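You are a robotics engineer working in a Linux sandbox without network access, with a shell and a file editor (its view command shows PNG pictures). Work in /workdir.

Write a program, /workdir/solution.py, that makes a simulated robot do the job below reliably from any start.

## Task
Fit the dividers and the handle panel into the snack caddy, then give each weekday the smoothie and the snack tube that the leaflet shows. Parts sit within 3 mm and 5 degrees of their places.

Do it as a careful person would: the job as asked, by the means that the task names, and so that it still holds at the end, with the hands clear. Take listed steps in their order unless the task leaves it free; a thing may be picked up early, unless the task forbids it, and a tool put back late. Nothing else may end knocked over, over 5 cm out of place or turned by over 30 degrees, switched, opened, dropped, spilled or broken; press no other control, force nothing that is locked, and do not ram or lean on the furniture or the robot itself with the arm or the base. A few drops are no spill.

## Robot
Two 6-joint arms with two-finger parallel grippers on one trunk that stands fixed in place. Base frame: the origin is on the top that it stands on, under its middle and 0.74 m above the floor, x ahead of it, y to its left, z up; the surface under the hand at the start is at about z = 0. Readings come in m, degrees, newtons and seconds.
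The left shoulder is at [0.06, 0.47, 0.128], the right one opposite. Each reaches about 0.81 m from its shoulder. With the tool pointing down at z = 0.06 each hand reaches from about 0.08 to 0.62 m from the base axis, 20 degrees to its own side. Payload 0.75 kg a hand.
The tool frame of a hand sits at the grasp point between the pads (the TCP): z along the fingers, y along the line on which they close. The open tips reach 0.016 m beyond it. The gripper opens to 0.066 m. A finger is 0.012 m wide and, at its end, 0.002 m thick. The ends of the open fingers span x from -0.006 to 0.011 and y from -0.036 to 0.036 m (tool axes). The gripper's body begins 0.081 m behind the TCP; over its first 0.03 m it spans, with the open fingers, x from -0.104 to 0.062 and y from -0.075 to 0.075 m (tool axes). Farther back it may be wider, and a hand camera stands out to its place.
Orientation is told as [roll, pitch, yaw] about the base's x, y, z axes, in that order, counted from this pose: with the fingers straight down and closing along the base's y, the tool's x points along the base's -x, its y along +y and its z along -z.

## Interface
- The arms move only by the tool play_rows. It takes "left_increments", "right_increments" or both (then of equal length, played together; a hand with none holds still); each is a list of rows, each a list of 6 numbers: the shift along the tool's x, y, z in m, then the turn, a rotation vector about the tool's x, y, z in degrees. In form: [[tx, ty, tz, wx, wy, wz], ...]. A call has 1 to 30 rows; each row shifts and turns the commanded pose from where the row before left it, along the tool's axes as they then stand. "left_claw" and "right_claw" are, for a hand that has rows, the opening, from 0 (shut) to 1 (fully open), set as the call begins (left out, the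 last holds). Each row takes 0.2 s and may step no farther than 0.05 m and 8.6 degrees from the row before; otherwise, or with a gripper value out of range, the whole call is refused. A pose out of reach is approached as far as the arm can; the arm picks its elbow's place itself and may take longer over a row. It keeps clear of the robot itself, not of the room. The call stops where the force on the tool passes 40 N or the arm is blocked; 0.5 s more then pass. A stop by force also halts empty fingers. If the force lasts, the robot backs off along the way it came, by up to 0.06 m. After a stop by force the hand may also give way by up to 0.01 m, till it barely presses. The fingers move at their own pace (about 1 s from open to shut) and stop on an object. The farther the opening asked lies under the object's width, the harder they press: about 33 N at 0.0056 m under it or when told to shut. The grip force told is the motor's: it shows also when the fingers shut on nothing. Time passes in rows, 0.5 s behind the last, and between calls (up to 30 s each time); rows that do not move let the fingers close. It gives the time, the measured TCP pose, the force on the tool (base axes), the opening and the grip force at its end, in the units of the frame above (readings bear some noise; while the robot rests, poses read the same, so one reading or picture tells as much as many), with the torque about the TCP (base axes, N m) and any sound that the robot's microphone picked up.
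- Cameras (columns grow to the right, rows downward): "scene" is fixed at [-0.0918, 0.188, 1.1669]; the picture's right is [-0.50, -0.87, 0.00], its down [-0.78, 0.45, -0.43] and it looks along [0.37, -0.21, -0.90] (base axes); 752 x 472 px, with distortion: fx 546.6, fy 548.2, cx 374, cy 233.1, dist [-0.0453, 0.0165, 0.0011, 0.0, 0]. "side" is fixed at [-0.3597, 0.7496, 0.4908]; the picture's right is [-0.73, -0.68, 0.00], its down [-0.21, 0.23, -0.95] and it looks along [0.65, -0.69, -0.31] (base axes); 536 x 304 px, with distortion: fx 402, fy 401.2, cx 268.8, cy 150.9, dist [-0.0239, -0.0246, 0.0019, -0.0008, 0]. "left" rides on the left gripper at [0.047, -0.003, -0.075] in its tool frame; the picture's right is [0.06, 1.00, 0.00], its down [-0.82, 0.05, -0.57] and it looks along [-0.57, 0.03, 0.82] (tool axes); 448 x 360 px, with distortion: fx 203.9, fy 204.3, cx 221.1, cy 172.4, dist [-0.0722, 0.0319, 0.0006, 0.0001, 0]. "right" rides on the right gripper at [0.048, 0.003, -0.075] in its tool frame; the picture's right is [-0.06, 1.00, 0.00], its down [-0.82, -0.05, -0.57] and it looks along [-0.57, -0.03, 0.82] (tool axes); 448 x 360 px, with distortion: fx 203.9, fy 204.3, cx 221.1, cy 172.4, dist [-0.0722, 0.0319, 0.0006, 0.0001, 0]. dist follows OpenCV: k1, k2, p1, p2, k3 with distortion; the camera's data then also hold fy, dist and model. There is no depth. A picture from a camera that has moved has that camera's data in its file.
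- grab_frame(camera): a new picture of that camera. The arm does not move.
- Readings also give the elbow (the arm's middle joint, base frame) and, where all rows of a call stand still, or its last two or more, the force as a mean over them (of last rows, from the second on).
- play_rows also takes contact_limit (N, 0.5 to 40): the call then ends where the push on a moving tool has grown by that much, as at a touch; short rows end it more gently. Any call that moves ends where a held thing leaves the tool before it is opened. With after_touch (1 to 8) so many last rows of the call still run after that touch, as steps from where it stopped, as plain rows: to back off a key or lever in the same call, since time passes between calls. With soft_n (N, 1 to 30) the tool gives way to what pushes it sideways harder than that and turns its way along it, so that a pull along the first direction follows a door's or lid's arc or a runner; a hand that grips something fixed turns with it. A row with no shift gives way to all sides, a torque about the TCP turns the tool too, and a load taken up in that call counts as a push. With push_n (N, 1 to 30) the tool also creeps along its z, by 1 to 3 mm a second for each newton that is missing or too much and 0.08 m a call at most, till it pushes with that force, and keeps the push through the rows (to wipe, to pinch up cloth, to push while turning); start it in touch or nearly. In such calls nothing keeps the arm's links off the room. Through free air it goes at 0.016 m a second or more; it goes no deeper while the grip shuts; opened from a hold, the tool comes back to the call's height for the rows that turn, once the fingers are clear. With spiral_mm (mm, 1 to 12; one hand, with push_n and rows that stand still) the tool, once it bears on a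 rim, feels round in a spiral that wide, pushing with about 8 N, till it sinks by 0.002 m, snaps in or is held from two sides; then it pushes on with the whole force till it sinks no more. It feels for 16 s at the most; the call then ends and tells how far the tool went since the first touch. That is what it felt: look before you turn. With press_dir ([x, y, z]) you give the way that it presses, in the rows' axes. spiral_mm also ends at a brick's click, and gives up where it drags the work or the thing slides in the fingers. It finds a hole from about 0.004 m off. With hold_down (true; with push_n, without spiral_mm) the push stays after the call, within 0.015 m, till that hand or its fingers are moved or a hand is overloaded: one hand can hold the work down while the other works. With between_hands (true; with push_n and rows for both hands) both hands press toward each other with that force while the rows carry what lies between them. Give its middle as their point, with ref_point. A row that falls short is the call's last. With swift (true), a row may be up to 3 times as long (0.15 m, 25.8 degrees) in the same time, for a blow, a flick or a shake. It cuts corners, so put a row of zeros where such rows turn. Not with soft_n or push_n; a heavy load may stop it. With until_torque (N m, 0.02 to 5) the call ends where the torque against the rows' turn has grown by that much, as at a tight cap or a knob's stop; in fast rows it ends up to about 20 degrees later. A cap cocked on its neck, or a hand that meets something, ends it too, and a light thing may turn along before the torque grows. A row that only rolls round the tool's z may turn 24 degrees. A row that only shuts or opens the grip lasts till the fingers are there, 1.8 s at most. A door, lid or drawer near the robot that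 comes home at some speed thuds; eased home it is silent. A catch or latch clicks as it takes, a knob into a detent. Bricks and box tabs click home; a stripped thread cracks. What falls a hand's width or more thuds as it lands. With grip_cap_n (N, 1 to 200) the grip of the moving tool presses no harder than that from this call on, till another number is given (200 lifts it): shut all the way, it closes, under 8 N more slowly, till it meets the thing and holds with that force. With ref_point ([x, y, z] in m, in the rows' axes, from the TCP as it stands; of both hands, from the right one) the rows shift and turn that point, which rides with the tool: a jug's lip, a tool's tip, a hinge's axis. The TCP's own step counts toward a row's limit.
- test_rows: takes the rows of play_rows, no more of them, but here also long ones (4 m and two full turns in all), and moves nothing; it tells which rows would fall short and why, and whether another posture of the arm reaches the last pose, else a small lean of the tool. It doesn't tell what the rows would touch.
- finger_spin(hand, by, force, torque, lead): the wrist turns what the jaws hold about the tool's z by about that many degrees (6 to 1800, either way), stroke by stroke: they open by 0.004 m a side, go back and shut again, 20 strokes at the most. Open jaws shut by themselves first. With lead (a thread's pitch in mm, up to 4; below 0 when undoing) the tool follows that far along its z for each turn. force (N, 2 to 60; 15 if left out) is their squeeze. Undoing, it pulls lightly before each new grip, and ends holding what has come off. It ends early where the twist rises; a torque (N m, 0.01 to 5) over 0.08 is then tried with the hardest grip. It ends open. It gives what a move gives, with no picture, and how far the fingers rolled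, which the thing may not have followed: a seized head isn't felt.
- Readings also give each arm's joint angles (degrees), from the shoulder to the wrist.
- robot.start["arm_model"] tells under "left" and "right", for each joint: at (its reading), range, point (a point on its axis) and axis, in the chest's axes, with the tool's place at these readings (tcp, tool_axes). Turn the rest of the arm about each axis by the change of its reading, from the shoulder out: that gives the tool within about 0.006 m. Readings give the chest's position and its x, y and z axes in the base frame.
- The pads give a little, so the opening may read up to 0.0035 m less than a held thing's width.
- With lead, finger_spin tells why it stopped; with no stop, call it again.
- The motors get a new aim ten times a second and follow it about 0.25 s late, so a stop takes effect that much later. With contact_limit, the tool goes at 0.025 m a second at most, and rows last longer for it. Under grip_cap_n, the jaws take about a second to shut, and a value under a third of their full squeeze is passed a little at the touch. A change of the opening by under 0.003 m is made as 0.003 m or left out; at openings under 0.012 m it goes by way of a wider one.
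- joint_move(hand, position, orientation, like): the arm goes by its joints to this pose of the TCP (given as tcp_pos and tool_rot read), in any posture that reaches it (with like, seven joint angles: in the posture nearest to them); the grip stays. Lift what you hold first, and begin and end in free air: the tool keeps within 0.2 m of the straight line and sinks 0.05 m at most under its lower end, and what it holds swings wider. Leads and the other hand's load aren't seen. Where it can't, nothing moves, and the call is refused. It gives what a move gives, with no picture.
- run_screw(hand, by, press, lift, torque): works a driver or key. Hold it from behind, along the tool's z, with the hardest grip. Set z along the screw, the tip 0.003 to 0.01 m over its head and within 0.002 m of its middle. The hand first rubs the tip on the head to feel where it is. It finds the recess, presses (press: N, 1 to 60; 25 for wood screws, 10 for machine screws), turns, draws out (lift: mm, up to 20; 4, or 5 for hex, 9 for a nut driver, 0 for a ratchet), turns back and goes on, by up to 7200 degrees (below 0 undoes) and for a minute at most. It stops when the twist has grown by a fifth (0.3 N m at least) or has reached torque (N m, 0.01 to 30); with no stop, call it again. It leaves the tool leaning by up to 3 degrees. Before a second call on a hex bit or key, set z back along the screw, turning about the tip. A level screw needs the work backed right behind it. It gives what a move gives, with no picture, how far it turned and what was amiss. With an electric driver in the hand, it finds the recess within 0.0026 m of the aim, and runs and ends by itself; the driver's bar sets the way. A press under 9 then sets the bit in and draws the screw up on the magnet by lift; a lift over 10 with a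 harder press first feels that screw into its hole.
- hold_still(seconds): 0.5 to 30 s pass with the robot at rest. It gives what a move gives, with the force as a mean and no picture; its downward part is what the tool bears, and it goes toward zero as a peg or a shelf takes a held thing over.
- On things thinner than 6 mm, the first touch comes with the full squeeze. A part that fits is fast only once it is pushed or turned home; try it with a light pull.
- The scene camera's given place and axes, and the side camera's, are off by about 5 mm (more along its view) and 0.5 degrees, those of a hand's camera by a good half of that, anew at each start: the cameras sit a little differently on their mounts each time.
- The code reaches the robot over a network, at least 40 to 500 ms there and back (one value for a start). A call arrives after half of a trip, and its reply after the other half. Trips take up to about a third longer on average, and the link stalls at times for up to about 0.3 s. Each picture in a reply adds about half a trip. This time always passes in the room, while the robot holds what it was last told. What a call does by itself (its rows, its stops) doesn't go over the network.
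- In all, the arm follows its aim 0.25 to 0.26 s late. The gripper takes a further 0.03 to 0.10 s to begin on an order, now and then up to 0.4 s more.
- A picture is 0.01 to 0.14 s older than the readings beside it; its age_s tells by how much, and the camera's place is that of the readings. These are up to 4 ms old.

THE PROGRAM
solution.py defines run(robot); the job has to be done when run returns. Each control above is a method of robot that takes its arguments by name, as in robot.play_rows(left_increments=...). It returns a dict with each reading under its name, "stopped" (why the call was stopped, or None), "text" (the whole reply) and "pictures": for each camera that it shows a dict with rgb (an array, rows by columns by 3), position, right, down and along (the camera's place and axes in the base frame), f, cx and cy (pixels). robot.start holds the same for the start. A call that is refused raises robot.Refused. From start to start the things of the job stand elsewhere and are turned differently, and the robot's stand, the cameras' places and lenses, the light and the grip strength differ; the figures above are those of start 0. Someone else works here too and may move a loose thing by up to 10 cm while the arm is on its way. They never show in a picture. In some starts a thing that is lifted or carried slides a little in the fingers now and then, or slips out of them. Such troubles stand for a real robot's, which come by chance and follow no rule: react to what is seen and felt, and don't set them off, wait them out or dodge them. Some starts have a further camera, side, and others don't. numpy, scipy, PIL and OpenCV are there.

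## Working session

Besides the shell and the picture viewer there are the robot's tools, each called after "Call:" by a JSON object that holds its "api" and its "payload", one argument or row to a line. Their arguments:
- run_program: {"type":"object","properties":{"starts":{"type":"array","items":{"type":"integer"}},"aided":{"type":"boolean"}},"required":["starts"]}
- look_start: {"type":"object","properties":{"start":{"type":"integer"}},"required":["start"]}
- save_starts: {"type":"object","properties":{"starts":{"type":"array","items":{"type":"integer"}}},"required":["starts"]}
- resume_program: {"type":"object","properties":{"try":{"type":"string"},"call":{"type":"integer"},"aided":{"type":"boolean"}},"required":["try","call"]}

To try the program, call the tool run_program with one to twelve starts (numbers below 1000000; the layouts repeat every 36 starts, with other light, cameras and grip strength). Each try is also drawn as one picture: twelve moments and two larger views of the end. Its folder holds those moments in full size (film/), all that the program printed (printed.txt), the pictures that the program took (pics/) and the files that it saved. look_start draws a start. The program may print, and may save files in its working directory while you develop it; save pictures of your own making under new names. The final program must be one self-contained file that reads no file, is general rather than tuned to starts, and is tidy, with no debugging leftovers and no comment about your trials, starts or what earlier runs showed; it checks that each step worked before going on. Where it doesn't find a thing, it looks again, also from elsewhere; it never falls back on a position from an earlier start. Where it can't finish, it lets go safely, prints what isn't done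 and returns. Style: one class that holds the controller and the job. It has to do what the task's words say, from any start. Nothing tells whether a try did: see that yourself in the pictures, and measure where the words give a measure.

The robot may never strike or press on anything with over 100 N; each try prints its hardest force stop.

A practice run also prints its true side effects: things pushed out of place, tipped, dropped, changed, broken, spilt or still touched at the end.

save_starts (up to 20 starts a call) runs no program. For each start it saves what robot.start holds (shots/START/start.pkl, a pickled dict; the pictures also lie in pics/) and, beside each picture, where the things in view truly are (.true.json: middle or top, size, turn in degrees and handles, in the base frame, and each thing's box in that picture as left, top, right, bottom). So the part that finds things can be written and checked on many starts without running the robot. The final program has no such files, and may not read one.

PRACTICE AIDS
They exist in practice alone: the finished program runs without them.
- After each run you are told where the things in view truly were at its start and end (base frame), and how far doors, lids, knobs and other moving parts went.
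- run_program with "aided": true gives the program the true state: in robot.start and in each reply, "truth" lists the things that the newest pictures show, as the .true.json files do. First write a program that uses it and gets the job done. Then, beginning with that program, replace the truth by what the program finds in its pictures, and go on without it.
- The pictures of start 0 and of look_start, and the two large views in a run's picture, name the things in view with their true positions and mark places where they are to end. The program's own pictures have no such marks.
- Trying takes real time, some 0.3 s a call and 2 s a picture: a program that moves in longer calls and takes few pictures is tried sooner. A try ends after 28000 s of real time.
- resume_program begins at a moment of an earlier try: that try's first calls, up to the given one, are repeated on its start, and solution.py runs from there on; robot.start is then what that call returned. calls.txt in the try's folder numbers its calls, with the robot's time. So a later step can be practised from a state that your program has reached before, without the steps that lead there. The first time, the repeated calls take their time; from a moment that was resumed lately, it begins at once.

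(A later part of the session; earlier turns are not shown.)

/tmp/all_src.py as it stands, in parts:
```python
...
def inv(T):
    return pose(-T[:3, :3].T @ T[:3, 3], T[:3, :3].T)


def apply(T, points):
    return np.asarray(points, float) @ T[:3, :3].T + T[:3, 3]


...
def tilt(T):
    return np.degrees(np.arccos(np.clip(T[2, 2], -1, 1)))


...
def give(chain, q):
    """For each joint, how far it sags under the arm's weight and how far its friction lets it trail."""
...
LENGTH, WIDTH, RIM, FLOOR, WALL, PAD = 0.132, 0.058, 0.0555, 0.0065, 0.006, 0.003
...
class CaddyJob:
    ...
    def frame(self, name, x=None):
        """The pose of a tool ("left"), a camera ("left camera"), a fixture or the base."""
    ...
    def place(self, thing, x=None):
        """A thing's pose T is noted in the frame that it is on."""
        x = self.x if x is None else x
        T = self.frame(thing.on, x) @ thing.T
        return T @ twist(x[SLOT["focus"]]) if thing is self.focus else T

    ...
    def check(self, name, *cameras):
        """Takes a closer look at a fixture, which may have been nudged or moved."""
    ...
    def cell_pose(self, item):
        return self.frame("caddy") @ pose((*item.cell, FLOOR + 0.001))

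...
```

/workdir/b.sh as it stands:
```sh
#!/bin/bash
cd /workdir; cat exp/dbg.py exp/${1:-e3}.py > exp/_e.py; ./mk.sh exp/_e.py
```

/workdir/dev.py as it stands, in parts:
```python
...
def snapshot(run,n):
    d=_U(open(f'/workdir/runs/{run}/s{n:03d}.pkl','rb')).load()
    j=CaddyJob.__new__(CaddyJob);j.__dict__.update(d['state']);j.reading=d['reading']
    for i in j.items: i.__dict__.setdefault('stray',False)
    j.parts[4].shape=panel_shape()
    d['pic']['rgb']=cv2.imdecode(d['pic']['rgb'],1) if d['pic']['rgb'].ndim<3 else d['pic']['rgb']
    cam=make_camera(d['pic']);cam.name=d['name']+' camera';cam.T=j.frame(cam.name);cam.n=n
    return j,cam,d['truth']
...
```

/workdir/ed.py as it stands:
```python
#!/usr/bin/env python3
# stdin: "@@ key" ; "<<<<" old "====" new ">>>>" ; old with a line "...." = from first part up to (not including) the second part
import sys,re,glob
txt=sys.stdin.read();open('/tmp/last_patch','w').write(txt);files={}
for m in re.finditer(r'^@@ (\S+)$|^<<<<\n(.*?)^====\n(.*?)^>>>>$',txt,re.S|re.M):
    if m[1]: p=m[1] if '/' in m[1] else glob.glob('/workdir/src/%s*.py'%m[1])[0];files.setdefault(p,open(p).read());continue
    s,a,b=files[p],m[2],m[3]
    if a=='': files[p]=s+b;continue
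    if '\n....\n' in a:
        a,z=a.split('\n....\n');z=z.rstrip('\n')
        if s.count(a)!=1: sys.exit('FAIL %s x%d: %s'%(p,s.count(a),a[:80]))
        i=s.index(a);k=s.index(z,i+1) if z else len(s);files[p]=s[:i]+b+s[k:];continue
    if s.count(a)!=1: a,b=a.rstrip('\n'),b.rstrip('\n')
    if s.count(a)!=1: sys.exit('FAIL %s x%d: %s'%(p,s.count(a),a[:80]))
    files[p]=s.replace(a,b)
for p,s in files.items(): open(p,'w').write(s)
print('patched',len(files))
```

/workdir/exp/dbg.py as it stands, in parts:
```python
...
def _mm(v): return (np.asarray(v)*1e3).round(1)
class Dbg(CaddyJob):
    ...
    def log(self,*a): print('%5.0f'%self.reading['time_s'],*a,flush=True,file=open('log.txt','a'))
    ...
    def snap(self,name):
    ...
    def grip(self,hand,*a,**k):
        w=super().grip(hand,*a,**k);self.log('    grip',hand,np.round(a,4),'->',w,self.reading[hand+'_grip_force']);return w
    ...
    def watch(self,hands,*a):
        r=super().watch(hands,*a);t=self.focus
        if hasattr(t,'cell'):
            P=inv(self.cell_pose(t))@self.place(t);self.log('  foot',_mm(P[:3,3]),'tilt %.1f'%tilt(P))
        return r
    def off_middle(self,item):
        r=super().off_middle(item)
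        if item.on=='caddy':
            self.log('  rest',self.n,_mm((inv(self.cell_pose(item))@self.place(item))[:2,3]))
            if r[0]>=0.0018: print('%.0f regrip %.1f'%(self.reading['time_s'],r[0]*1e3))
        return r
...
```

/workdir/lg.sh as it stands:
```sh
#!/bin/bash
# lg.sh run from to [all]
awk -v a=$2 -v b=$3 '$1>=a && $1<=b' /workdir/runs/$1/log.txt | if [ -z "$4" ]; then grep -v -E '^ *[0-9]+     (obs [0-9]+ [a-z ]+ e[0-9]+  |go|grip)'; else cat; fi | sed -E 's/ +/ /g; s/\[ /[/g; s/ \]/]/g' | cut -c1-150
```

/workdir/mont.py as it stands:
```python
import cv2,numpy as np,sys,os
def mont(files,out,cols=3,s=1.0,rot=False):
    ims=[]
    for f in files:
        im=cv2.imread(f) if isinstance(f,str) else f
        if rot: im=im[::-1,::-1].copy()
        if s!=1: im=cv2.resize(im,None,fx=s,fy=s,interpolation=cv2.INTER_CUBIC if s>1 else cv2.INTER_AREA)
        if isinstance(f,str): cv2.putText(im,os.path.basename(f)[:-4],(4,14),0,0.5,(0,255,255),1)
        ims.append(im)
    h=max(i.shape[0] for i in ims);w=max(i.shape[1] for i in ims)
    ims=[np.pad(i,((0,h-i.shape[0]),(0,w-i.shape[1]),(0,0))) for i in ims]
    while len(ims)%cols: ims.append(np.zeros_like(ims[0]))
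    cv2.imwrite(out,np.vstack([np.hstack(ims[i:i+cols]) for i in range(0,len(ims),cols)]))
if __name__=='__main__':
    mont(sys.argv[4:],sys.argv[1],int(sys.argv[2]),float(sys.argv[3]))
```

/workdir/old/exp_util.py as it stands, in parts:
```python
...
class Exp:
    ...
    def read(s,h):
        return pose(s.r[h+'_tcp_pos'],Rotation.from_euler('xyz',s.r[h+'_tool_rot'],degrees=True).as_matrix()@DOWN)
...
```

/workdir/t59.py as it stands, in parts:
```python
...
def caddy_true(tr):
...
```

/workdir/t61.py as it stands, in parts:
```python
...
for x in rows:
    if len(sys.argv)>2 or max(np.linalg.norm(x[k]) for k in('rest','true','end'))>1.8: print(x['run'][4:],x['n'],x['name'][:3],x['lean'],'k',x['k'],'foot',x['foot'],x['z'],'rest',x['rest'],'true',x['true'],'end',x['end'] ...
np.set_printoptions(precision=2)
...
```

```bash
cd /workdir && cat > t62.py <<'E'
# truth of the focus item per picture
exec(open("t59.py").read().split("if __name__")[0])
np.set_printoptions(precision=1,suppress=True)
run=sys.argv[1];ims=[]
for n in range(int(sys.argv[2]),int(sys.argv[3])+1):
    j,cam,tr=snapshot(run,n);it=j.focus;C=caddy_true(tr)
    t=min([t for t in tr if t['name']==it.name],key=lambda t:np.linalg.norm(apply(inv(C),t['centre'])[:2]-it.cell))
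    P=inv(j.frame('caddy'))@j.place(it);c=apply(P,(0,0,it.size.height/2))
    print(n,it.on,'true',(apply(inv(C),t['centre'])-(*it.cell,0))*1e3,t['tilt'],'prior',(c-(*it.cell,0))*1e3,'%.1f'%tilt(P))
    ims.append(cv2.resize(cam.rgb[60:300,100:340,::-1],None,fx=1.5,fy=1.5))
while len(ims)%4: ims.append(ims[0]*0)
cv2.imwrite('v/a.png',np.vstack([np.hstack(ims[i:i+4]) for i in range(0,len(ims),4)]))
E
python3 t62.py 029_start93 95 106
```

```text
95 right true [-0.6  2.3 91. ] 0 prior [-0.7  1.6 91. ] 0.1
96 right true [ 0.2  0.2 64. ] 0 prior [-0.4  0.5 64.2] 0.2
97 right true [ 0.2  0.2 58. ] 0 prior [-0.4  0.2 57.1] 0.1
98 right true [ 1.2 -3.3 62. ] 0 prior [-1.  -0.  58.8] 0.2
99 caddy true [ 1.2 -3.3 56. ] 0 prior [-0. -0. 56.] 0.0
100 right true [ 1.1 -3.2 61. ] 0 prior [ 1.9 -2.7 61. ] 0.5
101 right true [ 0.3 -0.9 60. ] 2 prior [-0.3  0.4 58.2] 0.1
102 right true [ 1.  -1.5 63. ] 2 prior [ 0.9  1.1 59.6] 0.2
103 right true [-0.4 -3.3 62. ] 2 prior [-0.1 -1.  58.9] 0.2
104 right true [ 1.1 -3.2 61. ] 2 prior [ 0.5 -1.3 57.6] 0.3
105 caddy true [ 0.3 -2.5 56. ] 0 prior [ 0. -0. 56.] 0.0
106 caddy true [ 0.3 -2.5 56. ] 0 prior [ 0.6 -1.7 56. ] 0.0
```

View /workdir/v/a.png

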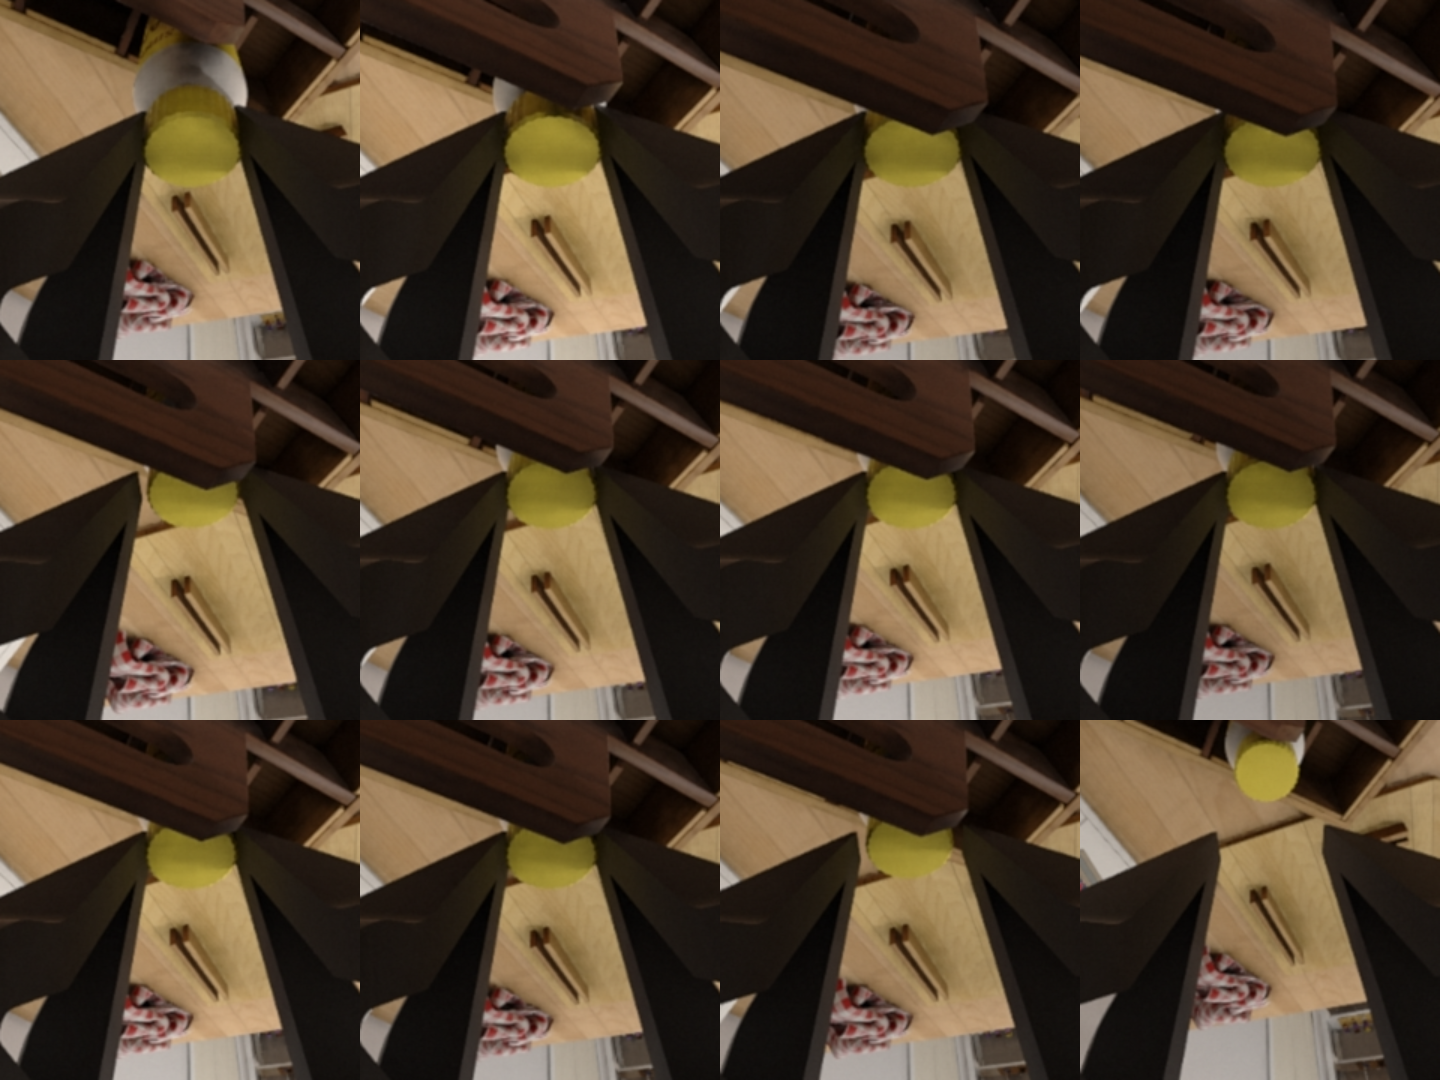

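```bash
cd /workdir && ./ed.py <<'E'
@@ 70
<<<<
                self.watch([hand], 0.5)
                aside, above = self.off_middle(item)
====
                self.check("caddy", self.snap(hand))
                aside, above = self.off_middle(item)
>>>>
<<<<
FLOOR - 0.0005)) @ hold.grip.spin
====
FLOOR - 0.001)) @ hold.grip.spin
>>>>
<<<<
self.off_middle(item)[0] < 0.0018:
====
self.off_middle(item)[0] < 0.002:
>>>>
@@ exp/dbg.py
<<<<
            if r[0]>=0.0018: print('%.0f regrip %.1f'%(self.reading['time_s'],r[0]*1e3))
====
            if r[0]>=0.002: print('%.0f regrip %.1f'%(self.reading['time_s'],r[0]*1e3))
        else: self.log('  foot',_mm((inv(self.cell_pose(item))@self.place(item))[:3,3]))
>>>>
E
sed -i 's/<1.8$/<2/; s/>1.8: print/>2: print/' t61.py; ./b.sh
```

```text
patched 2
2392 solution.py
```

Call:
{"api": "run_program", "payload": {
  "starts": [94,95,96,98,99,101],
  "aided": true
}}

```text
start 94: the program ran to its end; ended at 995 s after 611 calls; force stops 0; side effects: none; picture: runs/030_start94/film.png
truly, at the start (base frame, m): snack caddy middle [0.234, -0.045, 0.028], turned -124.0 degrees; divider middle [0.293, 0.342, 0.034], turned 0.0 degrees; divider middle [0.293, 0.282, 0.034], turned 0.0 degrees; divider middle [0.293, 0.222, 0.034], turned 0.0 degrees; divider middle [0.293, 0.162, 0.034], turned 0.0 degrees; handle panel middle [0.408, 0.252, 0.072], turned -90.0 degrees; strawberry smoothie middle [0.433, -0.181, 0.05], turned -46.0 degrees; mango smoothie middle [0.304, -0.255, 0.059], turned 136.0 degrees; blueberry smoothie middle [0.37, -0.247, 0.059], turned -14.0 degrees; strawberry smoothie middle [0.438, -0.554, 0.019], turned 2.0 degrees; mango smoothie middle [0.513, -0.295, 0.02], turned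 -87.0 degrees; raisin tube middle [0.153, -0.31, 0.018], turned 92.0 degrees; pistachio tube middle [0.325, -0.409, 0.05], turned -175.0 degrees; apricot tube middle [0.157, -0.356, 0.018], turned -104.0 degrees; cashew tube middle [0.343, -0.327, 0.05], turned -179.0 degrees; almond tube middle [0.238, -0.248, 0.05], turned -92.0 degrees
truly, at the end (base frame, m): snack caddy middle [0.233, -0.052, 0.028], turned -125.0 degrees; divider middle [0.19, -0.114, 0.031], turned -35.0 degrees; divider middle [0.218, -0.074, 0.031], turned -35.0 degrees; divider middle [0.247, -0.032, 0.031], turned -35.0 degrees; divider middle [0.276, 0.009, 0.031], turned -35.0 degrees; handle panel middle [0.233, -0.053, 0.069], turned 55.0 degrees; strawberry smoothie middle [0.225, -0.109, 0.056], turned -141.0 degrees; mango smoothie middle [0.196, -0.148, 0.056], turned 161.0 degrees; blueberry smoothie middle [0.254, -0.066, 0.056], turned -79.0 degrees; strawberry smoothie middle [0.312, 0.014, 0.056], turned 156.0 degrees; mango smoothie middle [0.282, -0.026, 0.056], turned 134.0 degrees; raisin tube middle [0.269, 0.044, 0.047], turned -39.0 degrees; pistachio tube middle [0.24, 0.004, 0.047], turned -59.0 degrees; apricot tube middle [0.212, -0.038, 0.047], turned 8.0 degrees; cashew tube middle [0.183, -0.079, 0.047], turned -49.0 degrees; almond tube middle [0.154, -0.12, 0.047], turned 83.0 degrees
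OK worst 2.1

start 95: the program ran to its end; ended at 778 s after 515 calls; force stops 0; side effects: none; picture: runs/030_start95/film.png
truly, at the start (base frame, m): snack caddy middle [0.297, -0.059, 0.028], turned 7.0 degrees; divider middle [0.293, 0.342, 0.034], turned 0.0 degrees; divider middle [0.293, 0.282, 0.034], turned 0.0 degrees; divider middle [0.293, 0.222, 0.034], turned 0.0 degrees; divider middle [0.293, 0.162, 0.034], turned 0.0 degrees; handle panel middle [0.408, 0.252, 0.072], turned -90.0 degrees; strawberry smoothie middle [0.515, -0.306, 0.019], turned 91.0 degrees; mango smoothie middle [0.333, -0.249, 0.059], turned -96.0 degrees; blueberry smoothie middle [0.426, -0.227, 0.059], turned -122.0 degrees; strawberry smoothie middle [0.436, -0.446, 0.059], turned 105.0 degrees; mango smoothie middle [0.234, -0.183, 0.05], turned -108.0 degrees; raisin tube middle [0.286, -0.35, 0.05], turned -145.0 degrees; pistachio tube middle [0.324, -0.432, 0.05], turned 70.0 degrees; apricot tube middle [0.135, -0.272, 0.041], turned -109.0 degrees; cashew tube middle [0.378, -0.306, 0.05], turned -15.0 degrees; almond tube middle [0.225, -0.251, 0.05], turned 145.0 degrees
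truly, at the end (base frame, m): snack caddy middle [0.303, -0.058, 0.028], turned 8.0 degrees; divider middle [0.229, -0.068, 0.031], turned -82.0 degrees; divider middle [0.279, -0.062, 0.031], turned -82.0 degrees; divider middle [0.327, -0.055, 0.031], turned -82.0 degrees; divider middle [0.378, -0.048, 0.031], turned -82.0 degrees; handle panel middle [0.303, -0.058, 0.069], turned -172.0 degrees; strawberry smoothie middle [0.348, -0.026, 0.056], turned -19.0 degrees; mango smoothie middle [0.251, -0.038, 0.056], turned -28.0 degrees; blueberry smoothie middle [0.3, -0.032, 0.056], turned -52.0 degrees; strawberry smoothie middle [0.201, -0.046, 0.056], turned 157.0 degrees; mango smoothie middle [0.399, -0.018, 0.056], turned -114.0 degrees; raisin tube middle [0.207, -0.097, 0.047], turned 178.0 degrees; pistachio tube middle [0.257, -0.09, 0.047], turned 124.0 degrees; apricot tube middle [0.307, -0.083, 0.047], turned 66.0 degrees; cashew tube middle [0.357, -0.078, 0.047], turned 83.0 degrees; almond tube middle [0.406, -0.071, 0.047], turned 47.0 degrees
678  row 30 (right hand): the held thing left the tool
OK worst 1.7

start 96: the program ran to its end; ended at 1070 s after 583 calls; force stops 0; side effects: none; picture: runs/030_start96/film.png
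truly, at the start (base frame, m): snack caddy middle [0.278, -0.043, 0.028], turned 67.0 degrees; divider middle [0.293, 0.342, 0.034], turned 0.0 degrees; divider middle [0.293, 0.282, 0.034], turned 0.0 degrees; divider middle [0.293, 0.222, 0.034], turned 0.0 degrees; divider middle [0.293, 0.162, 0.034], turned 0.0 degrees; handle panel middle [0.408, 0.252, 0.072], turned -90.0 degrees; strawberry smoothie middle [0.408, -0.315, 0.059], turned -105.0 degrees; mango smoothie middle [0.246, -0.436, 0.059], turned 88.0 degrees; blueberry smoothie middle [0.355, -0.233, 0.059], turned -9.0 degrees; strawberry smoothie middle [0.351, -0.475, 0.059], turned -32.0 degrees; mango smoothie middle [0.408, -0.381, 0.059], turned -69.0 degrees; raisin tube middle [0.115, -0.253, 0.041], turned -127.0 degrees; pistachio tube middle [0.445, -0.15, 0.018], turned -11.0 degrees; apricot tube middle [0.185, -0.272, 0.041], turned 27.0 degrees; cashew tube middle [0.296, -0.351, 0.05], turned 14.0 degrees; almond tube middle [0.258, -0.249, 0.05], turned -108.0 degrees
truly, at the end (base frame, m): snack caddy middle [0.277, -0.04, 0.028], turned 68.0 degrees; divider middle [0.249, -0.11, 0.031], turned -22.0 degrees; divider middle [0.268, -0.064, 0.031], turned -22.0 degrees; divider middle [0.287, -0.017, 0.031], turned -22.0 degrees; divider middle [0.306, 0.03, 0.031], turned -22.0 degrees; handle panel middle [0.278, -0.04, 0.069], turned 68.0 degrees; strawberry smoothie middle [0.273, 0.016, 0.056], turned 24.0 degrees; mango smoothie middle [0.291, 0.061, 0.056], turned 110.0 degrees; blueberry smoothie middle [0.254, -0.03, 0.056], turned 104.0 degrees; strawberry smoothie middle [0.216, -0.123, 0.056], turned 35.0 degrees; mango smoothie middle [0.235, -0.077, 0.056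], turned 90.0 degrees; raisin tube middle [0.264, -0.141, 0.047], turned -75.0 degrees; pistachio tube middle [0.281, -0.097, 0.047], turned 152.0 degrees; apricot tube middle [0.301, -0.051, 0.047], turned -11.0 degrees; cashew tube middle [0.321, -0.004, 0.047], turned -9.0 degrees; almond tube middle [0.342, 0.043, 0.047], turned 95.0 degrees
828 regrip 2.4
841 regrip 2.8
866 regrip 2.9
978 the right arm does not get to its goal
BAD 15 alm 3.5/0 worst 2.0

start 98: the program ran to its end; ended at 1015 s after 561 calls; force stops 0; side effects: none; picture: runs/030_start98/film.png
truly, at the start (base frame, m): snack caddy middle [0.286, -0.015, 0.028], turned -156.0 degrees; divider middle [0.293, 0.342, 0.034], turned 0.0 degrees; divider middle [0.293, 0.282, 0.034], turned 0.0 degrees; divider middle [0.293, 0.222, 0.034], turned 0.0 degrees; divider middle [0.293, 0.162, 0.034], turned 0.0 degrees; handle panel middle [0.408, 0.252, 0.072], turned -90.0 degrees; strawberry smoothie middle [0.398, -0.305, 0.059], turned -81.0 degrees; mango smoothie middle [0.424, -0.182, 0.05], turned 177.0 degrees; blueberry smoothie middle [0.408, -0.249, 0.059], turned -87.0 degrees; strawberry smoothie middle [0.436, -0.462, 0.059], turned -77.0 degrees; mango smoothie middle [0.508, -0.39, 0.02], turned -91.0 degrees; raisin tube middle [0.143, -0.265, 0.041], turned 99.0 degrees; pistachio tube middle [0.26, -0.436, 0.05], turned 84.0 degrees; apricot tube middle [0.274, -0.376, 0.05], turned -119.0 degrees; cashew tube middle [0.328, -0.232, 0.05], turned -43.0 degrees; almond tube middle [0.258, -0.249, 0.05], turned -108.0 degrees
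truly, at the end (base frame, m): snack caddy middle [0.282, 0.006, 0.028], turned -166.0 degrees; divider middle [0.21, -0.011, 0.031], turned -76.0 degrees; divider middle [0.258, 0.0, 0.031], turned -76.0 degrees; divider middle [0.306, 0.012, 0.031], turned -76.0 degrees; divider middle [0.355, 0.024, 0.031], turned -76.0 degrees; handle panel middle [0.282, 0.006, 0.069], turned 14.0 degrees; strawberry smoothie middle [0.385, 0.005, 0.056], turned -52.0 degrees; mango smoothie middle [0.192, -0.042, 0.056], turned -169.0 degrees; blueberry smoothie middle [0.288, -0.018, 0.056], turned 166.0 degrees; strawberry smoothie middle [0.24, -0.031, 0.056], turned 11.0 degrees; mango smoothie middle [0.337, -0.007, 0.056], turned 70.0 degrees; raisin tube middle [0.373, 0.055, 0.047], turned -99.0 degrees; pistachio tube middle [0.324, 0.043, 0.047], turned 128.0 degrees; apricot tube middle [0.276, 0.031, 0.047], turned -46.0 degrees; cashew tube middle [0.227, 0.02, 0.047], turned 31.0 degrees; almond tube middle [0.179, 0.009, 0.047], turned -49.0 degrees
692 regrip 2.0
OK worst 2.0

start 99: the program ran to its end; ended at 906 s after 577 calls; force stops 0; side effects: none; picture: runs/030_start99/film.png
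truly, at the start (base frame, m): snack caddy middle [0.288, -0.076, 0.028], turned 179.0 degrees; divider middle [0.293, 0.342, 0.034], turned 0.0 degrees; divider middle [0.293, 0.282, 0.034], turned 0.0 degrees; divider middle [0.293, 0.222, 0.034], turned 0.0 degrees; divider middle [0.293, 0.162, 0.034], turned 0.0 degrees; handle panel middle [0.408, 0.252, 0.072], turned -90.0 degrees; strawberry smoothie middle [0.408, -0.315, 0.059], turned -105.0 degrees; mango smoothie middle [0.439, -0.175, 0.05], turned 81.0 degrees; blueberry smoothie middle [0.408, -0.249, 0.059], turned -87.0 degrees; strawberry smoothie middle [0.364, -0.558, 0.019], turned -4.0 degrees; mango smoothie middle [0.515, -0.422, 0.019], turned 89.0 degrees; raisin tube middle [0.269, -0.372, 0.05], turned -47.0 degrees; pistachio tube middle [0.267, -0.436, 0.05], turned 101.0 degrees; apricot tube middle [0.132, -0.303, 0.041], turned 105.0 degrees; cashew tube middle [0.267, -0.22, 0.05], turned -130.0 degrees; almond tube middle [0.33, -0.401, 0.05], turned -76.0 degrees
truly, at the end (base frame, m): snack caddy middle [0.274, -0.055, 0.028], turned 171.0 degrees; divider middle [0.2, -0.043, 0.031], turned -99.0 degrees; divider middle [0.249, -0.051, 0.031], turned -99.0 degrees; divider middle [0.299, -0.059, 0.031], turned -99.0 degrees; divider middle [0.348, -0.067, 0.031], turned -99.0 degrees; handle panel middle [0.274, -0.055, 0.069], turned 171.0 degrees; strawberry smoothie middle [0.369, -0.095, 0.056], turned -84.0 degrees; mango smoothie middle [0.171, -0.064, 0.056], turned 116.0 degrees; blueberry smoothie middle [0.271, -0.081, 0.056], turned -35.0 degrees; strawberry smoothie middle [0.22, -0.073, 0.056], turned -178.0 degrees; mango smoothie middle [0.32, -0.088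, 0.056], turned -95.0 degrees; raisin tube middle [0.377, -0.046, 0.047], turned -43.0 degrees; pistachio tube middle [0.328, -0.038, 0.047], turned 151.0 degrees; apricot tube middle [0.277, -0.03, 0.047], turned 126.0 degrees; cashew tube middle [0.229, -0.022, 0.047], turned -62.0 degrees; almond tube middle [0.18, -0.013, 0.047], turned 34.0 degrees
OK worst 1.6

start 101: the program ran to its end; ended at 922 s after 556 calls; force stops 0; side effects: none; picture: runs/030_start101/film.png
truly, at the start (base frame, m): snack caddy middle [0.241, 0.011, 0.028], turned 172.0 degrees; divider middle [0.293, 0.342, 0.034], turned 0.0 degrees; divider middle [0.293, 0.282, 0.034], turned 0.0 degrees; divider middle [0.293, 0.222, 0.034], turned 0.0 degrees; divider middle [0.293, 0.162, 0.034], turned 0.0 degrees; handle panel middle [0.408, 0.252, 0.072], turned -90.0 degrees; strawberry smoothie middle [0.411, -0.183, 0.05], turned 59.0 degrees; mango smoothie middle [0.423, -0.262, 0.059], turned 174.0 degrees; blueberry smoothie middle [0.403, -0.365, 0.059], turned 120.0 degrees; strawberry smoothie middle [0.355, -0.559, 0.019], turned -4.0 degrees; mango smoothie middle [0.272, -0.427, 0.059], turned 58.0 degrees; raisin tube middle [0.258, -0.315, 0.05], turned -76.0 degrees; pistachio tube middle [0.438, -0.438, 0.05], turned 25.0 degrees; apricot tube middle [0.057, -0.273, 0.041], turned 93.0 degrees; cashew tube middle [0.333, -0.315, 0.05], turned -100.0 degrees; almond tube middle [0.258, -0.249, 0.05], turned -108.0 degrees
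truly, at the end (base frame, m): snack caddy middle [0.239, 0.013, 0.028], turned 172.0 degrees; divider middle [0.165, 0.023, 0.031], turned -98.0 degrees; divider middle [0.213, 0.017, 0.031], turned -98.0 degrees; divider middle [0.263, 0.01, 0.031], turned -98.0 degrees; divider middle [0.313, 0.004, 0.031], turned -98.0 degrees; handle panel middle [0.239, 0.014, 0.069], turned -8.0 degrees; strawberry smoothie middle [0.186, -0.005, 0.056], turned 81.0 degrees; mango smoothie middle [0.284, -0.018, 0.056], turned -132.0 degrees; blueberry smoothie middle [0.236, -0.012, 0.056], turned -172.0 degrees; strawberry smoothie middle [0.334, -0.025, 0.056], turned -100.0 degrees; mango smoothie middle [0.135, 0.0, 0.056], turned 126.0 degrees; raisin tube middle [0.34, 0.026, 0.047], turned 83.0 degrees; pistachio tube middle [0.29, 0.033, 0.047], turned 78.0 degrees; apricot tube middle [0.241, 0.039, 0.047], turned 71.0 degrees; cashew tube middle [0.191, 0.046, 0.047], turned -17.0 degrees; almond tube middle [0.143, 0.052, 0.047], turned -25.0 degrees
497 regrip 2.3
721  row 1 (right hand): the held thing left the tool
OK worst 2.9
```

```bash
cd /workdir && python3 t61.py 030; ./lg.sh 030_start96 808 870 all | cut -c1-110
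```

```text
start101 101 man 10 k 6 foot [0.3 0.7] 2.2 rest [-0.5  0.5] true [1.7 1.6] end [1.7 1.6]
start101 133 pis 10 k 2 foot [-0.5 -0.3] 0.7 rest [-1.7  1.4] true [-2.6  2.4] end [-0.4  2.8]
start101 136 pis 10 k 2 foot [0.6 0.4] 2.2 rest [-0.8  1. ] true [-0.4  2.8] end [-0.4  2.8]
start101 146 cas 0 k 2 foot [0.1 0.6] 0.9 rest [0.6 1.3] true [1.7 1.9] end [1.7 1.9]
start101 156 rai -10 k 2 foot [0.5 0.3] 1.9 rest [0.2 0.3] true [ 1.4 -1.9] end [ 1.4 -1.9]
start101 190 apr 10 k 2 foot [-0.2 -0.6] 0.7 rest [-0.7 -0.1] true [-0.4 -2. ] end [-0.4 -2. ]
start96 178 alm 20 k 6 foot [2.2 0.3] 3.2 rest [1.6 1.8] true [0.2 1.7] end [-0.8 -3.3]
start96 182 alm 20 k 3 foot [ 0.6 -0.1] 1.8 rest [ 1.5 -2.5] true [-0.8 -3.3] end [-0.8 -3.3]
start96 189 alm 20 k 6 foot [ 0.4 -1.6] 3.5 rest [ 0.3 -2.8] true [-0.8 -3.3] end [-0.8 -3.3]
start98 154 rai 30 k 6 foot [0.8 0.7] 1.8 rest [-2.  -0.1] true [-3.7 -0.5] end [-0.2 -0.3]
smoothie 30 regrips 0 rounds [ 0  0 16  7  3  2  2] rest-true [-0.4   0.02]±[0.75 0.66] foot-true [-0.09 -0.  ]±[0.72 0.69] end-true [ 0.04 -0.01]±[0.16 0.13] end [ 0.09 -0.  ]±[0.87 0.94]
tube 33 regrips 5 rounds [ 0  0 16  7  3  2  4  0  1] rest-true [0.16 0.1 ]±[0.94 0.86] foot-true [0.31 0.04]±[1.1  1.23] end-true [ 0.08 -0.01]±[0.18 0.11] end [0.1  0.09]±[0.75 1.16]
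 809 go right 1 [336. 41. 95.] miss [1.5 -1.7 -2.] [-0.1 0.3 0.1] F [4.4, 6.1, -2.2] o36.3
 810 go right 1 [336. 41. 95.] miss [1.9 2.1 3.6] [0.9 -0.5 -0.2] F [0.7, 1.1, -3.5] o36.3
 810 obs 173 right e324 0.70/192 [1. -0.9 -1.1] [-0.3 -0.2 -0.1]
 810 foot [3.4 -0.4 5.8]
 812 go right 1 [336. 41. 95.] miss [0.7 -0.9 -2.4] [-0.2 0.3 0.2] F [-2.1, -2.1, 1.7] o36.3
 814 go right 1 [336. 41. 95.] miss [-0.7 -1.7 -2.4] [-0.5 0.5 0.1] F [1.3, 0.3, -3.1] o36.3
 814 obs 174 right e324 0.71/190 [1.1 0.6 -0.1] [-0. -0.2 -0.1]
 814 foot [-3.6 -0.4 -1.1]
 816 go right 1 [335. 41. 95.] miss [-0.7 -1.6 -1.4] [-0.6 0.2 0.1] F [0.1, -0.8, -3.1] o36.3
 817 go right 1 [335. 41. 95.] miss [1.3 0.3 0.] [0.1 -0.1 0.] F [4.8, 7.3, -2.7] o36.3
 817 obs 175 right e324 0.68/184 [0.7 -0.3 -0.2] [-0.1 -0.2 -0.1]
 817 foot [0.8 -0.9 1.3]
 819 go right 1 [335. 41. 95.] miss [1. 0.5 0.2] [-0. -0. 0.] F [5.5, 6.1, -1.3] o36.3
 820 go right 1 [335. 41. 95.] miss [1.6 1.1 1.7] [0.5 -0.2 -0.] F [6.7, 9.6, -0.6] o36.3
 820 obs 176 right e324 0.69/188 [0.3 0. 0.] [-0. -0. -0.]
 820 foot [2.6 -1.4 3.2]
 822 go right 1 [335. 41. 95.] miss [-1.4 -1.8 -2.8] [-0.5 0.2 0.2] F [-1.1, -4.2, 0.5] o36.3
 824 go right 1 [335. 41. 95.] miss [-0.9 2. 1.7] [0.3 -0.2 -0.1] F [-1.7, -1.8, -3.5] o36.3
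 824 obs 177 right e324 0.71/192 [1. -0.5 -0.5] [-0.1 -0.3 0.]
 824 foot [1.3 1.8 3.2]
 826 go right 1 [335. 41. 95.] miss [-0.9 1.2 2.1] [0.2 -0.1 -0.1] F [5.4, 10.3, -0.9] o36.3
 827 go right 1 [335. 41. 95.] miss [-1.8 -0.7 -1.3] [-0.2 0. 0.] F [0.5, 0.8, 1.6] o36.3
 828 grip right [0.04 14.] -> 0.0422 0.0
 828 obs 178 right e324 0.71/193 [1. -0.2 -0.3] [-0. -0.1 -0.3]
 828 obs 178 right e54 0.80/62 [1.5 1.9 0.2] [0.1 0. 0.]
 828 rest 178 [-0.2 2.4]
 831 grip right [0 14] -> 0.0363 12.1
 832 go right 1 [333. 39. 97.] miss [0.4 0.1 2.2] [0.3 -0. -0.1] F [-0.4, 0.1, -3.2] o36.3
 832 obs 179 right e324 0.73/218 [0.4 -0.5 -0.4] [-0.1 -0. 0.3]
 832 foot [-0.9 2.8 6.6]
 834 go right 1 [336. 39. 94.] miss [1. -0.1 -1.9] [0.3 -0.1 0.1] F [0.3, 1.1, 1.5] o36.3
 835 go right 1 [336. 39. 94.] miss [0.4 0.2 1.7] [0. 0. -0.2] F [-5.5, -9.1, -1.3] o36.3
 835 obs 180 right e324 0.70/194 [2.1 -0.5 -0.4] [-0.1 -0.4 -0.2]
 835 foot [-1.1 0.3 3.]
 838 go right 1 [336. 39. 94.] miss [-0.2 0.1 -1.2] [-0. -0.1 -0.1] F [3.7, 5.5, 1.2] o36.3
 839 go right 1 [336. 39. 94.] miss [0.1 0.4 0.1] [0.1 -0.1 0.1] F [-1.1, -2.4, -2.7] o36.3
 839 obs 181 right e324 0.72/196 [0.2 -0.4 -0.3] [-0.1 -0.1 0.]
 839 foot [0.5 0.3 1.8]
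 841 grip right [0.04 14.] -> 0.0422 0.1
 841 obs 182 right e324 0.71/191 [0.1 0. -0.] [-0. 0. -0.]
 841 obs 182 right e54 0.77/57 [1.5 -2.4 0.1] [0.1 -0. 0.]
 841 rest 182 [2.8 -0.7]
 844 grip right [0 14] -> 0.0363 12.4
 845 go right 1 [336. 40. 100.] miss [0.8 0.1 3.3] [0.4 -0. -0.1] F [1.3, 1.6, -3.8] o36.3
 845 obs 183 right e324 0.71/221 [0.2 -0.8 -0.2] [-0.2 -0. 0.3]
 845 foot [2.2 -0.2 7.5]
 847 go right 1 [337. 39. 98.] miss [-0.5 0.6 -0.3] [0. -0.2 -0.] F [0.7, 1.7, 2.0] o36.3
 848 go right 1 [337. 39. 98.] miss [0.1 -0.2 0.3] [0.1 0.2 0.3] F [0.6, -0.5, -1.3] o36.3
 848 obs 184 right e324 0.72/210 [1. 0. -0.6] [-0. -0.4 -0.3]
 848 foot [-1. -0.1 1.7]
 850 go right 1 [336. 38. 98.] miss [0.1 0.4 1.6] [0.1 -0.2 -0.1] F [5.6, 11.4, 0.1] o36.3
 851 go right 1 [336. 38. 98.] miss [-0.7 -2.2 -3.5] [-0.3 0.3 0.2] F [-2.4, -4.7, 0.8] o36.3
 851 obs 185 right e324 0.71/197 [0.2 -1.5 -0.1] [-0.2 -0.4 0.4]
 851 foot [-3.3 0.7 -2.7]
 853 go right 1 [336. 36. 98.] miss [0.9 1.5 4.] [0.7 -0.4 0.2] F [2.3, 3.2, -2.2] o36.3
 855 go right 1 [336. 36. 98.] miss [-0.3 0.7 -1.9] [-0.2 0.1 0.2] F [-3.6, -6.7, 0.2] o36.3
 855 obs 186 right e324 0.70/195 [1.8 0.4 -0.4] [-0. 0. -0.2]
 855 foot [-0.9 0.5 0.1]
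 857 go right 1 [336. 38. 98.] miss [1.8 1.1 -0.6] [0.2 -0. 0.1] F [-2.8, -5.2, -1.3] o36.3
 858 go right 1 [336. 38. 98.] miss [-0.9 1.6 0.6] [0.1 -0. -0.3] F [6.7, 10.6, -0.7] o36.3
 858 obs 187 right e324 0.73/209 [-0.2 -0.3 -0.2] [-0.1 0.1 0.2]
 858 foot [1.6 1.2 2.4]
 860 go right 1 [336. 38. 98.] miss [-0.9 -2.1 -0.2] [-0.4 0.2 -0.] F [-0.5, 0.2, -0.6] o36.3
 861 go right 1 [336. 38. 98.] miss [1.4 0.7 2.1] [0.4 -0.2 0.1] F [-2.4, -6.3, -0.4] o36.3
 861 obs 188 right e324 0.73/213 [0.7 -0.2 -0.1] [-0. -0.1 -0.2]
 861 foot [1.4 -0.8 3.5]
 863 go right 1 [336. 38. 98.] miss [-0.1 0.9 1.8] [0.1 -0.2 -0.1] F [2.0, 2.5, 0.0] o36.3
 865 go right 1 [336. 38. 98.] miss [-0.1 0.8 1.8] [0.2 -0.2 -0.1] F [3.2, 4.6, 0.1] o36.3
 866 grip right [0.04 14.] -> 0.0422 0.1
 866 obs 189 right e324 0.72/207 [0.4 -0. -0.1] [0. -0.2 -0.1]
 866 obs 189 right e54 0.80/57 [0.3 -2.9 0.] [0. 0.1 0.]
 866 rest 189 [2.2 -1.8]
 869 go right 6 [336. 39. 149.] miss [-0. -0.7 1.4] [-0.1 0.1 -0.2] F [-6.3, -9.5, -2.9] o42.2
 869 obs 190 right e324 0.72/301 [1.6 -2.4 0.5] [-0.1 -0.3 0.7]
 869 obs 190 right e54 0.82/52 [-1.8 -0.5 -0.9] [-0.2 0.8 -0.]
 869 confirmed
 869 MOVE pistachio tube right -90 gaps [6.7 22.] (array([309., -251.]), 90)
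```

```bash
cd /workdir && ./lg.sh 030_start96 945 1000 all | cut -c1-120
```

```text
 945 go right 1 [271. -290. 32.] miss [0.9 1.3 1.6] [-0.2 -0.4 -0.] F [2.5, 2.7, 5.9] o52.9
 947 grip right [0 14] -> 0.0348 12.3
 949 go right 4 [270. -291. 62.] miss [-1.5 -1.2 -1.5] [0.4 0.6 -0.3] F [-1.1, -0.4, -3.8] o34.8
 959 go right 39 [276. -327. 96.] miss [2.4 -7.6 3.6] [1.9 0.2 2.6] F [0.8, -0.4, 1.7] ADRIFT o34.8
 963 go right 16 [246. -354. 272.] miss [1. -4.2 3.6] [1.5 -0.2 2.6] F [2.1, 0.9, -1.2] ADRIFT o34.8
 968 go right 17 [276. -327. 96.] miss [2.8 -8.8 2.7] [2. 0.5 2.7] F [0.8, 0.8, 1.3] ADRIFT o34.8
 973 go right 16 [247. -355. 271.] miss [2.5 -5.5 3.5] [2.1 0.1 2.6] F [0.7, 1.4, -2.7] ADRIFT o34.8
 978 go right 17 [276. -327. 96.] miss [3.5 -8.2 3.] [2. 0.4 2.4] F [1.1, -0.3, 2.2] ADRIFT o34.8
 978 TROUBLE RuntimeError('the right arm does not get to its goal')
 980 grip left [0.04] -> 0.0381 0.0
 981 grip right [0 14] -> 0.0348 12.4
 985 go right 16 [247. -355. 271.] miss [1.9 -6.2 5.4] [1.9 -0.6 2.6] F [2.7, 2.5, 0.7] ADRIFT o34.8
 989 go right 9 [300. -470. 300.] miss [-3.8 -6.1 2.2] [1.6 0.2 1.8] F [4.0, 1.1, 2.4] o34.8
 989 obs 196 scene e324 0.72/222 [0.2 -0.2 0.1] [0. 0. 0.]
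 989 find caddy 196 True [274. -37.3] 68.1
 989 STEP fill cpu 125
 989 survey 197 scene unknown []
 989 MOVE pistachio tube right -52 gaps [22. 18.] (array([270., -330.]), 0)
```

```bash
cd /workdir && cat > t63.py <<'E'
exec(open("dev.py").read())
np.set_printoptions(precision=2,suppress=True,linewidth=200)
run=sys.argv[1]
for n in eval(sys.argv[2]):
    s=pickle.load(open('runs/%s/s%03d.pkl'%(run,n),'rb')) if 0 else None
    j,cam,tr=snapshot(run,n);a=j.arms['right']
    print(n,'%.0f'%j.reading['time_s'],a.q.round(),a.lead[:,0],a.lead[:,1],give(a.chain,a.q)[1])
E
python3 t63.py 030_start96 "list(range(20,172,20))+list(range(172,200,2))"; grep -n "def give" -A22 src/*.py; sed -n 470,474p runs/030_start96/calls.txt | cut -c1-300;  ./lg.sh 030_start96 870 945 all | cut -c1-120
```

```text
20 83 [ 88.  -2. 102. -35.  60.  63.] [ 0.02  0.01  0.1  -0.23 -0.1   0.27] [ 0.    0.02  0.11  0.11 -0.01  0.12] [0.3  0.53 0.42 0.15 0.12 0.3 ]
40 161 [ 90. -10. 110. -37.  61.  67.] [ 0.26  0.01  0.18 -0.26  0.09  0.36] [0.04 0.02 0.12 0.12 0.08 0.15] [0.3  0.48 0.42 0.15 0.12 0.3 ]
60 257 [ 20. -16. 117.  35.  77. -92.] [-0.    0.    0.03  0.17 -0.07 -0.13] [ 0.04 -0.03 -0.05  0.13  0.06  0.11] [0.3  0.41 0.42 0.15 0.12 0.3 ]
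80 348 [  1. -27. 102.  -2.  93.  -2.] [ 0.09 -0.13 -0.04  0.14  0.13  0.22] [-0.   -0.01 -0.04  0.11  0.09  0.14] [0.3  0.34 0.42 0.15 0.12 0.3 ]
100 449 [  67.   14.   83.   -2.   82. -108.] [-0.06 -0.3   0.05  0.01 -0.02 -0.23] [ 0.08  0.06  0.12 -0.03  0.05  0.17] [0.3  0.61 0.42 0.15 0.12 0.3 ]
120 546 [ 67.   9. 101.  -1.  70.  -4.] [-0.03 -0.03 -0.32  0.02  0.12  0.05] [-0.07  0.15  0.08 -0.1  -0.   -0.  ] [0.3  0.56 0.42 0.15 0.12 0.3 ]
140 651 [  53.   32.   72.   17.   82. -111.] [ 0.03 -0.1  -0.38  0.33  0.44 -0.01] [-0.01  0.08  0.01 -0.09 -0.21  0.02] [0.3  0.69 0.42 0.15 0.12 0.3 ]
160 750 [ 60.   8.  96.  -2.  76. -71.] [-0.13 -0.12 -0.46  0.23  0.45 -0.17] [ 0.04  0.03  0.01 -0.05 -0.1   0.13] [0.3  0.56 0.42 0.15 0.12 0.3 ]
172 807 [ 56.  42.  54.  17.  73. -63.] [-0.08  0.   -0.78  0.22  0.34  0.03] [-0.02  0.15  0.33  0.04 -0.19 -0.04] [0.3  0.77 0.42 0.15 0.12 0.3 ]
174 814 [ 56.  41.  56.  16.  72. -63.] [-0.01 -0.08 -0.8   0.39  0.47  0.04] [ 0.01  0.11  0.31  0.01  0.09 -0.04] [0.3  0.77 0.42 0.15 0.12 0.3 ]
176 820 [ 56.  41.  56.  16.  71. -63.] [ 0.05 -0.18 -0.61  0.36  0.35  0.04] [ 0.02  0.15  0.37 -0.    0.17 -0.04] [0.3  0.77 0.42 0.15 0.12 0.3 ]
178 828 [ 56.  41.  57.  17.  71. -63.] [-0.06 -0.08 -0.77  0.38  0.42 -0.02] [ 0.07  0.17  0.28  0.    0.19 -0.03] [0.3  0.77 0.42 0.15 0.12 0.3 ]
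180 835 [ 56.  41.  56.  16.  71. -64.] [-0.04 -0.06 -0.81  0.38  0.55  0.03] [ 0.06  0.18  0.18  0.    0.08 -0.02] [0.3  0.77 0.42 0.15 0.12 0.3 ]
182 841 [ 56.  41.  57.  16.  71. -63.] [-0.04 -0.06 -0.86  0.36  0.64  0.06] [ 0.06  0.18  0.17  0.01  0.07 -0.01] [0.3  0.77 0.42 0.15 0.12 0.3 ]
184 848 [ 56.  41.  56.  16.  72. -63.] [-0.05 -0.05 -0.89  0.36  0.69 -0.01] [ 0.07  0.18  0.15 -0.04  0.05 -0.06] [0.3  0.77 0.42 0.15 0.12 0.3 ]
186 855 [ 56.  40.  57.  17.  71. -64.] [-0.04  0.02 -1.04  0.34  0.8  -0.11] [ 0.06  0.09  0.1  -0.06  0.01 -0.02] [0.3  0.77 0.42 0.15 0.12 0.3 ]
188 861 [ 56.  40.  56.  16.  71. -63.] [-0.08 -0.06 -0.84  0.36  0.75 -0.11] [ 0.04  0.09  0.05 -0.06 -0.03 -0.03] [0.3  0.77 0.42 0.15 0.12 0.3 ]
190 869 [ 56.  40.  47.  15.  80. -61.] [-0.1  -0.06 -0.78  0.36  0.77 -0.12] [ 0.04  0.09  0.08 -0.06 -0.04 -0.03] [0.3  0.77 0.42 0.15 0.12 0.3 ]
192 891 [ 41.  33.  74.  -2.  72. 137.] [-0.07 -0.28 -0.21  0.18  0.47 -0.2 ] [ 0.06  0.05  0.16 -0.1   0.01 -0.04] [0.3  0.7  0.42 0.15 0.12 0.3 ]
194 935 [ 23. -26. 152.  51.  31. -60.] [ 0.06 -0.17 -0.35  0.11  0.55  0.17] [ 0.02  0.04  0.15 -0.13 -0.03 -0.15] [0.3  0.34 0.42 0.15 0.12 0.3 ]
196 989 [  1. -27. 102.  -4.  95.  -0.] [-0.05  0.01 -0.1  -0.54  0.06  0.56] [ 0.   -0.03  0.18  0.41  0.05  0.21] [0.3  0.34 0.42 0.15 0.12 0.3 ]
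198 1004 [ 39.  22. 102.  -8. 107.  -7.] [ 0.01 -0.03 -0.32 -0.63  0.12  0.05] [ 0.04 -0.06  0.15  0.4   0.04 -0.1 ] [0.3  0.53 0.42 0.15 0.12 0.3 ]
src/00_geometry.py:181:def give(chain, q):
src/00_geometry.py-182-    """For each joint, how far it sags under the arm's weight and how far its friction lets it trail."""
src/00_geometry.py-183-    elbow, wrist, T = links(chain, q)
src/00_geometry.py-184-    outward = rot("z", q[0])[:, 0]
src/00_geometry.py-185-    upper, fore, hand = np.diff([chain.shoulder, elbow, wrist, T[:3, 3]], axis=0) @ outward
src/00_geometry.py-186-    sag = np.array([0, 2.85 * upper + 2 * fore + 1.1 * hand, 2 * fore + 1.1 * hand, 0, 1.8 * hand, 0])
src/00_geometry.py-187-    return sag, np.array([0.3, 0.17 + 0.45 * abs(sag[1]), 0.42, 0.15, 0.12, 0.3])
src/00_geometry.py-188-
src/00_geometry.py-189-
src/00_geometry.py-190-def reach(chain, T, room=3.0):
src/00_geometry.py-191-    """Joints for a tool pose that lies comfortably within reach, else None."""
src/00_geometry.py-192-    q = solve(chain, T)
src/00_geometry.py-193-    return q if joint_room(chain, q) >= room and foot_gap(chain, T, 0.03) > 0 else None
src/00_geometry.py-194-
src/00_geometry.py-195-
src/00_geometry.py-196-def straight_way(chain, q, T, step, turn=4.0):
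src/00_geometry.py-197-    """Joints along the straight way from the joints q to the tool pose T, as far as it is within reach."""
src/00_geometry.py-198-    way = [q]
src/00_geometry.py-199-    for goal in between(forward(chain, q), T, step, turn):
src/00_geometry.py-200-        q = solve(chain, goal, q)
src/00_geometry.py-201-        if q is None or (q < chain.limits[:, 0]).any() or (q > chain.limits[:, 1]).any():
src/00_geometry.py-202-            break
src/00_geometry.py-203-        way.append(q)
470 839.1 s grab_frame
471 841.2 s play_rows
472 841.5 s grab_frame
473 843.5 s play_rows
474 844.8 s play_rows
 888 go right 32 [445. -145. 85.] miss [2.2 2.5 0.4] [-0. 0.2 0.3] F [1.0, 2.0, 3.4] o53.3
 888 survey 191 right pis_:4 unknown []
 888 obs 191 right e54 0.80/74 [-0. -0. 0.] [-0. 0. -0.]
 891 go right 3 [442. -147. 55.] miss [-0.8 -1. 1.8] [0.2 0.1 0.] F [1.7, 1.3, 1.6] o53.3
 891 obs 192 right e54 0.79/88 [-0.4 -0.3 -0.2] [-0.1 0.1 -0.]
 893 go right 1 [442. -147. 50.] miss [-0.3 -0.1 0.8] [0.2 0.2 0.1] F [0.9, 0.4, 2.2] o53.3
 895 go right 4 [442. -147. 26.] miss [-0.9 1.1 0.8] [-0. -0.2 -0.1] F [1.5, 0.3, 3.0] o53.3
 896 go right 1 [442. -147. 26.] miss [-1. -0.1 -0.3] [-0. -0.2 -0.2] F [6.8, 5.8, -1.1] o53.3
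 898 grip right [0 14] -> 0.0348 12.2
 900 go right 4 [442. -148. 55.] miss [-0.7 -0.6 0.2] [-0.1 0. 0.] F [-0.3, -0.3, -4.2] o34.8
 911 go right 45 [280. -280. 64.] miss [-1.6 1. 0.2] [-0.2 -0.1 -0.5] F [0.3, 2.2, 1.7] o34.8
 911 obs 193 right e54 0.84/96 [-0.3 -0. -0.3] [0. -0.1 -0.]
 913 go right 1 [280. -280. 54.] miss [0.9 -2.6 0.1] [0.2 0.3 0.4] F [-0.2, 1.7, 1.2] o34.8
 914 go right 1 [280. -280. 54.] miss [1.3 -1.8 -1.6] [0.3 0.3 0.4] F [-1.7, -2.6, -0.2] o34.8
 916 go right 1 [280. -280. 54.] miss [0.6 -0.8 0.2] [-0.1 -0. 0.4] F [1.8, 2.0, -2.6] o34.8
 918 go right 6 [280. -280. 33.] miss [-0.7 1.4 0.4] [0. -0.3 -0.2] F [0.4, -1.0, 7.5] o34.8
 919 grip right [0.05 14.] -> 0.0529 0.0
 921 go right 5 [279. -279. 83.] miss [-0.8 -0.3 -0.3] [-0. -0.3 -0.] F [0.5, 0.0, -3.3] o52.9
 921 MOVE pistachio tube right -52 gaps [22. 18.] (array([270., -330.]), 0)
 935 go right 22 [270. -292. 94.] miss [1.7 -1.1 0.] [0.5 -0.3 -0.3] F [-1.5, 1.7, 2.3] o52.9
 935 survey 194 right pis_:3 unknown []
 935 obs 194 right e54 0.81/72 [0.1 0. -0.4] [0.1 0.2 0.]
 938 go right 3 [270. -290. 62.] miss [-0.9 0.8 -0.3] [-0.1 -0.2 -0.3] F [-0.1, -0.3, 1.7] o52.9
 938 obs 195 right e54 0.80/89 [-0.4 1. -0.8] [0.1 0.1 0.1]
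 940 go right 1 [271. -290. 56.] miss [0.9 0.8 -0.9] [-0.1 -0.2 -0.1] F [-0.7, 1.5, 3.3] o52.9
 941 go right 3 [271. -290. 32.] miss [2.3 1.6 1.6] [0.1 -0.5 0.2] F [-0.7, -1.4, 5.1] o52.5
 942 go right 1 [271. -290. 32.] miss [2.4 1.6 1.7] [0. -0.6 0.1] F [2.6, 2.0, -0.1] o52.9
 944 go right 1 [271. -290. 32.] miss [1.5 1.5 1.8] [0.1 -0.5 -0.] F [3.8, 3.0, -0.4] o52.9
 945 go right 1 [271. -290. 32.] miss [0.9 1.3 1.6] [-0.2 -0.4 -0.] F [2.5, 2.7, 5.9] o52.9
```

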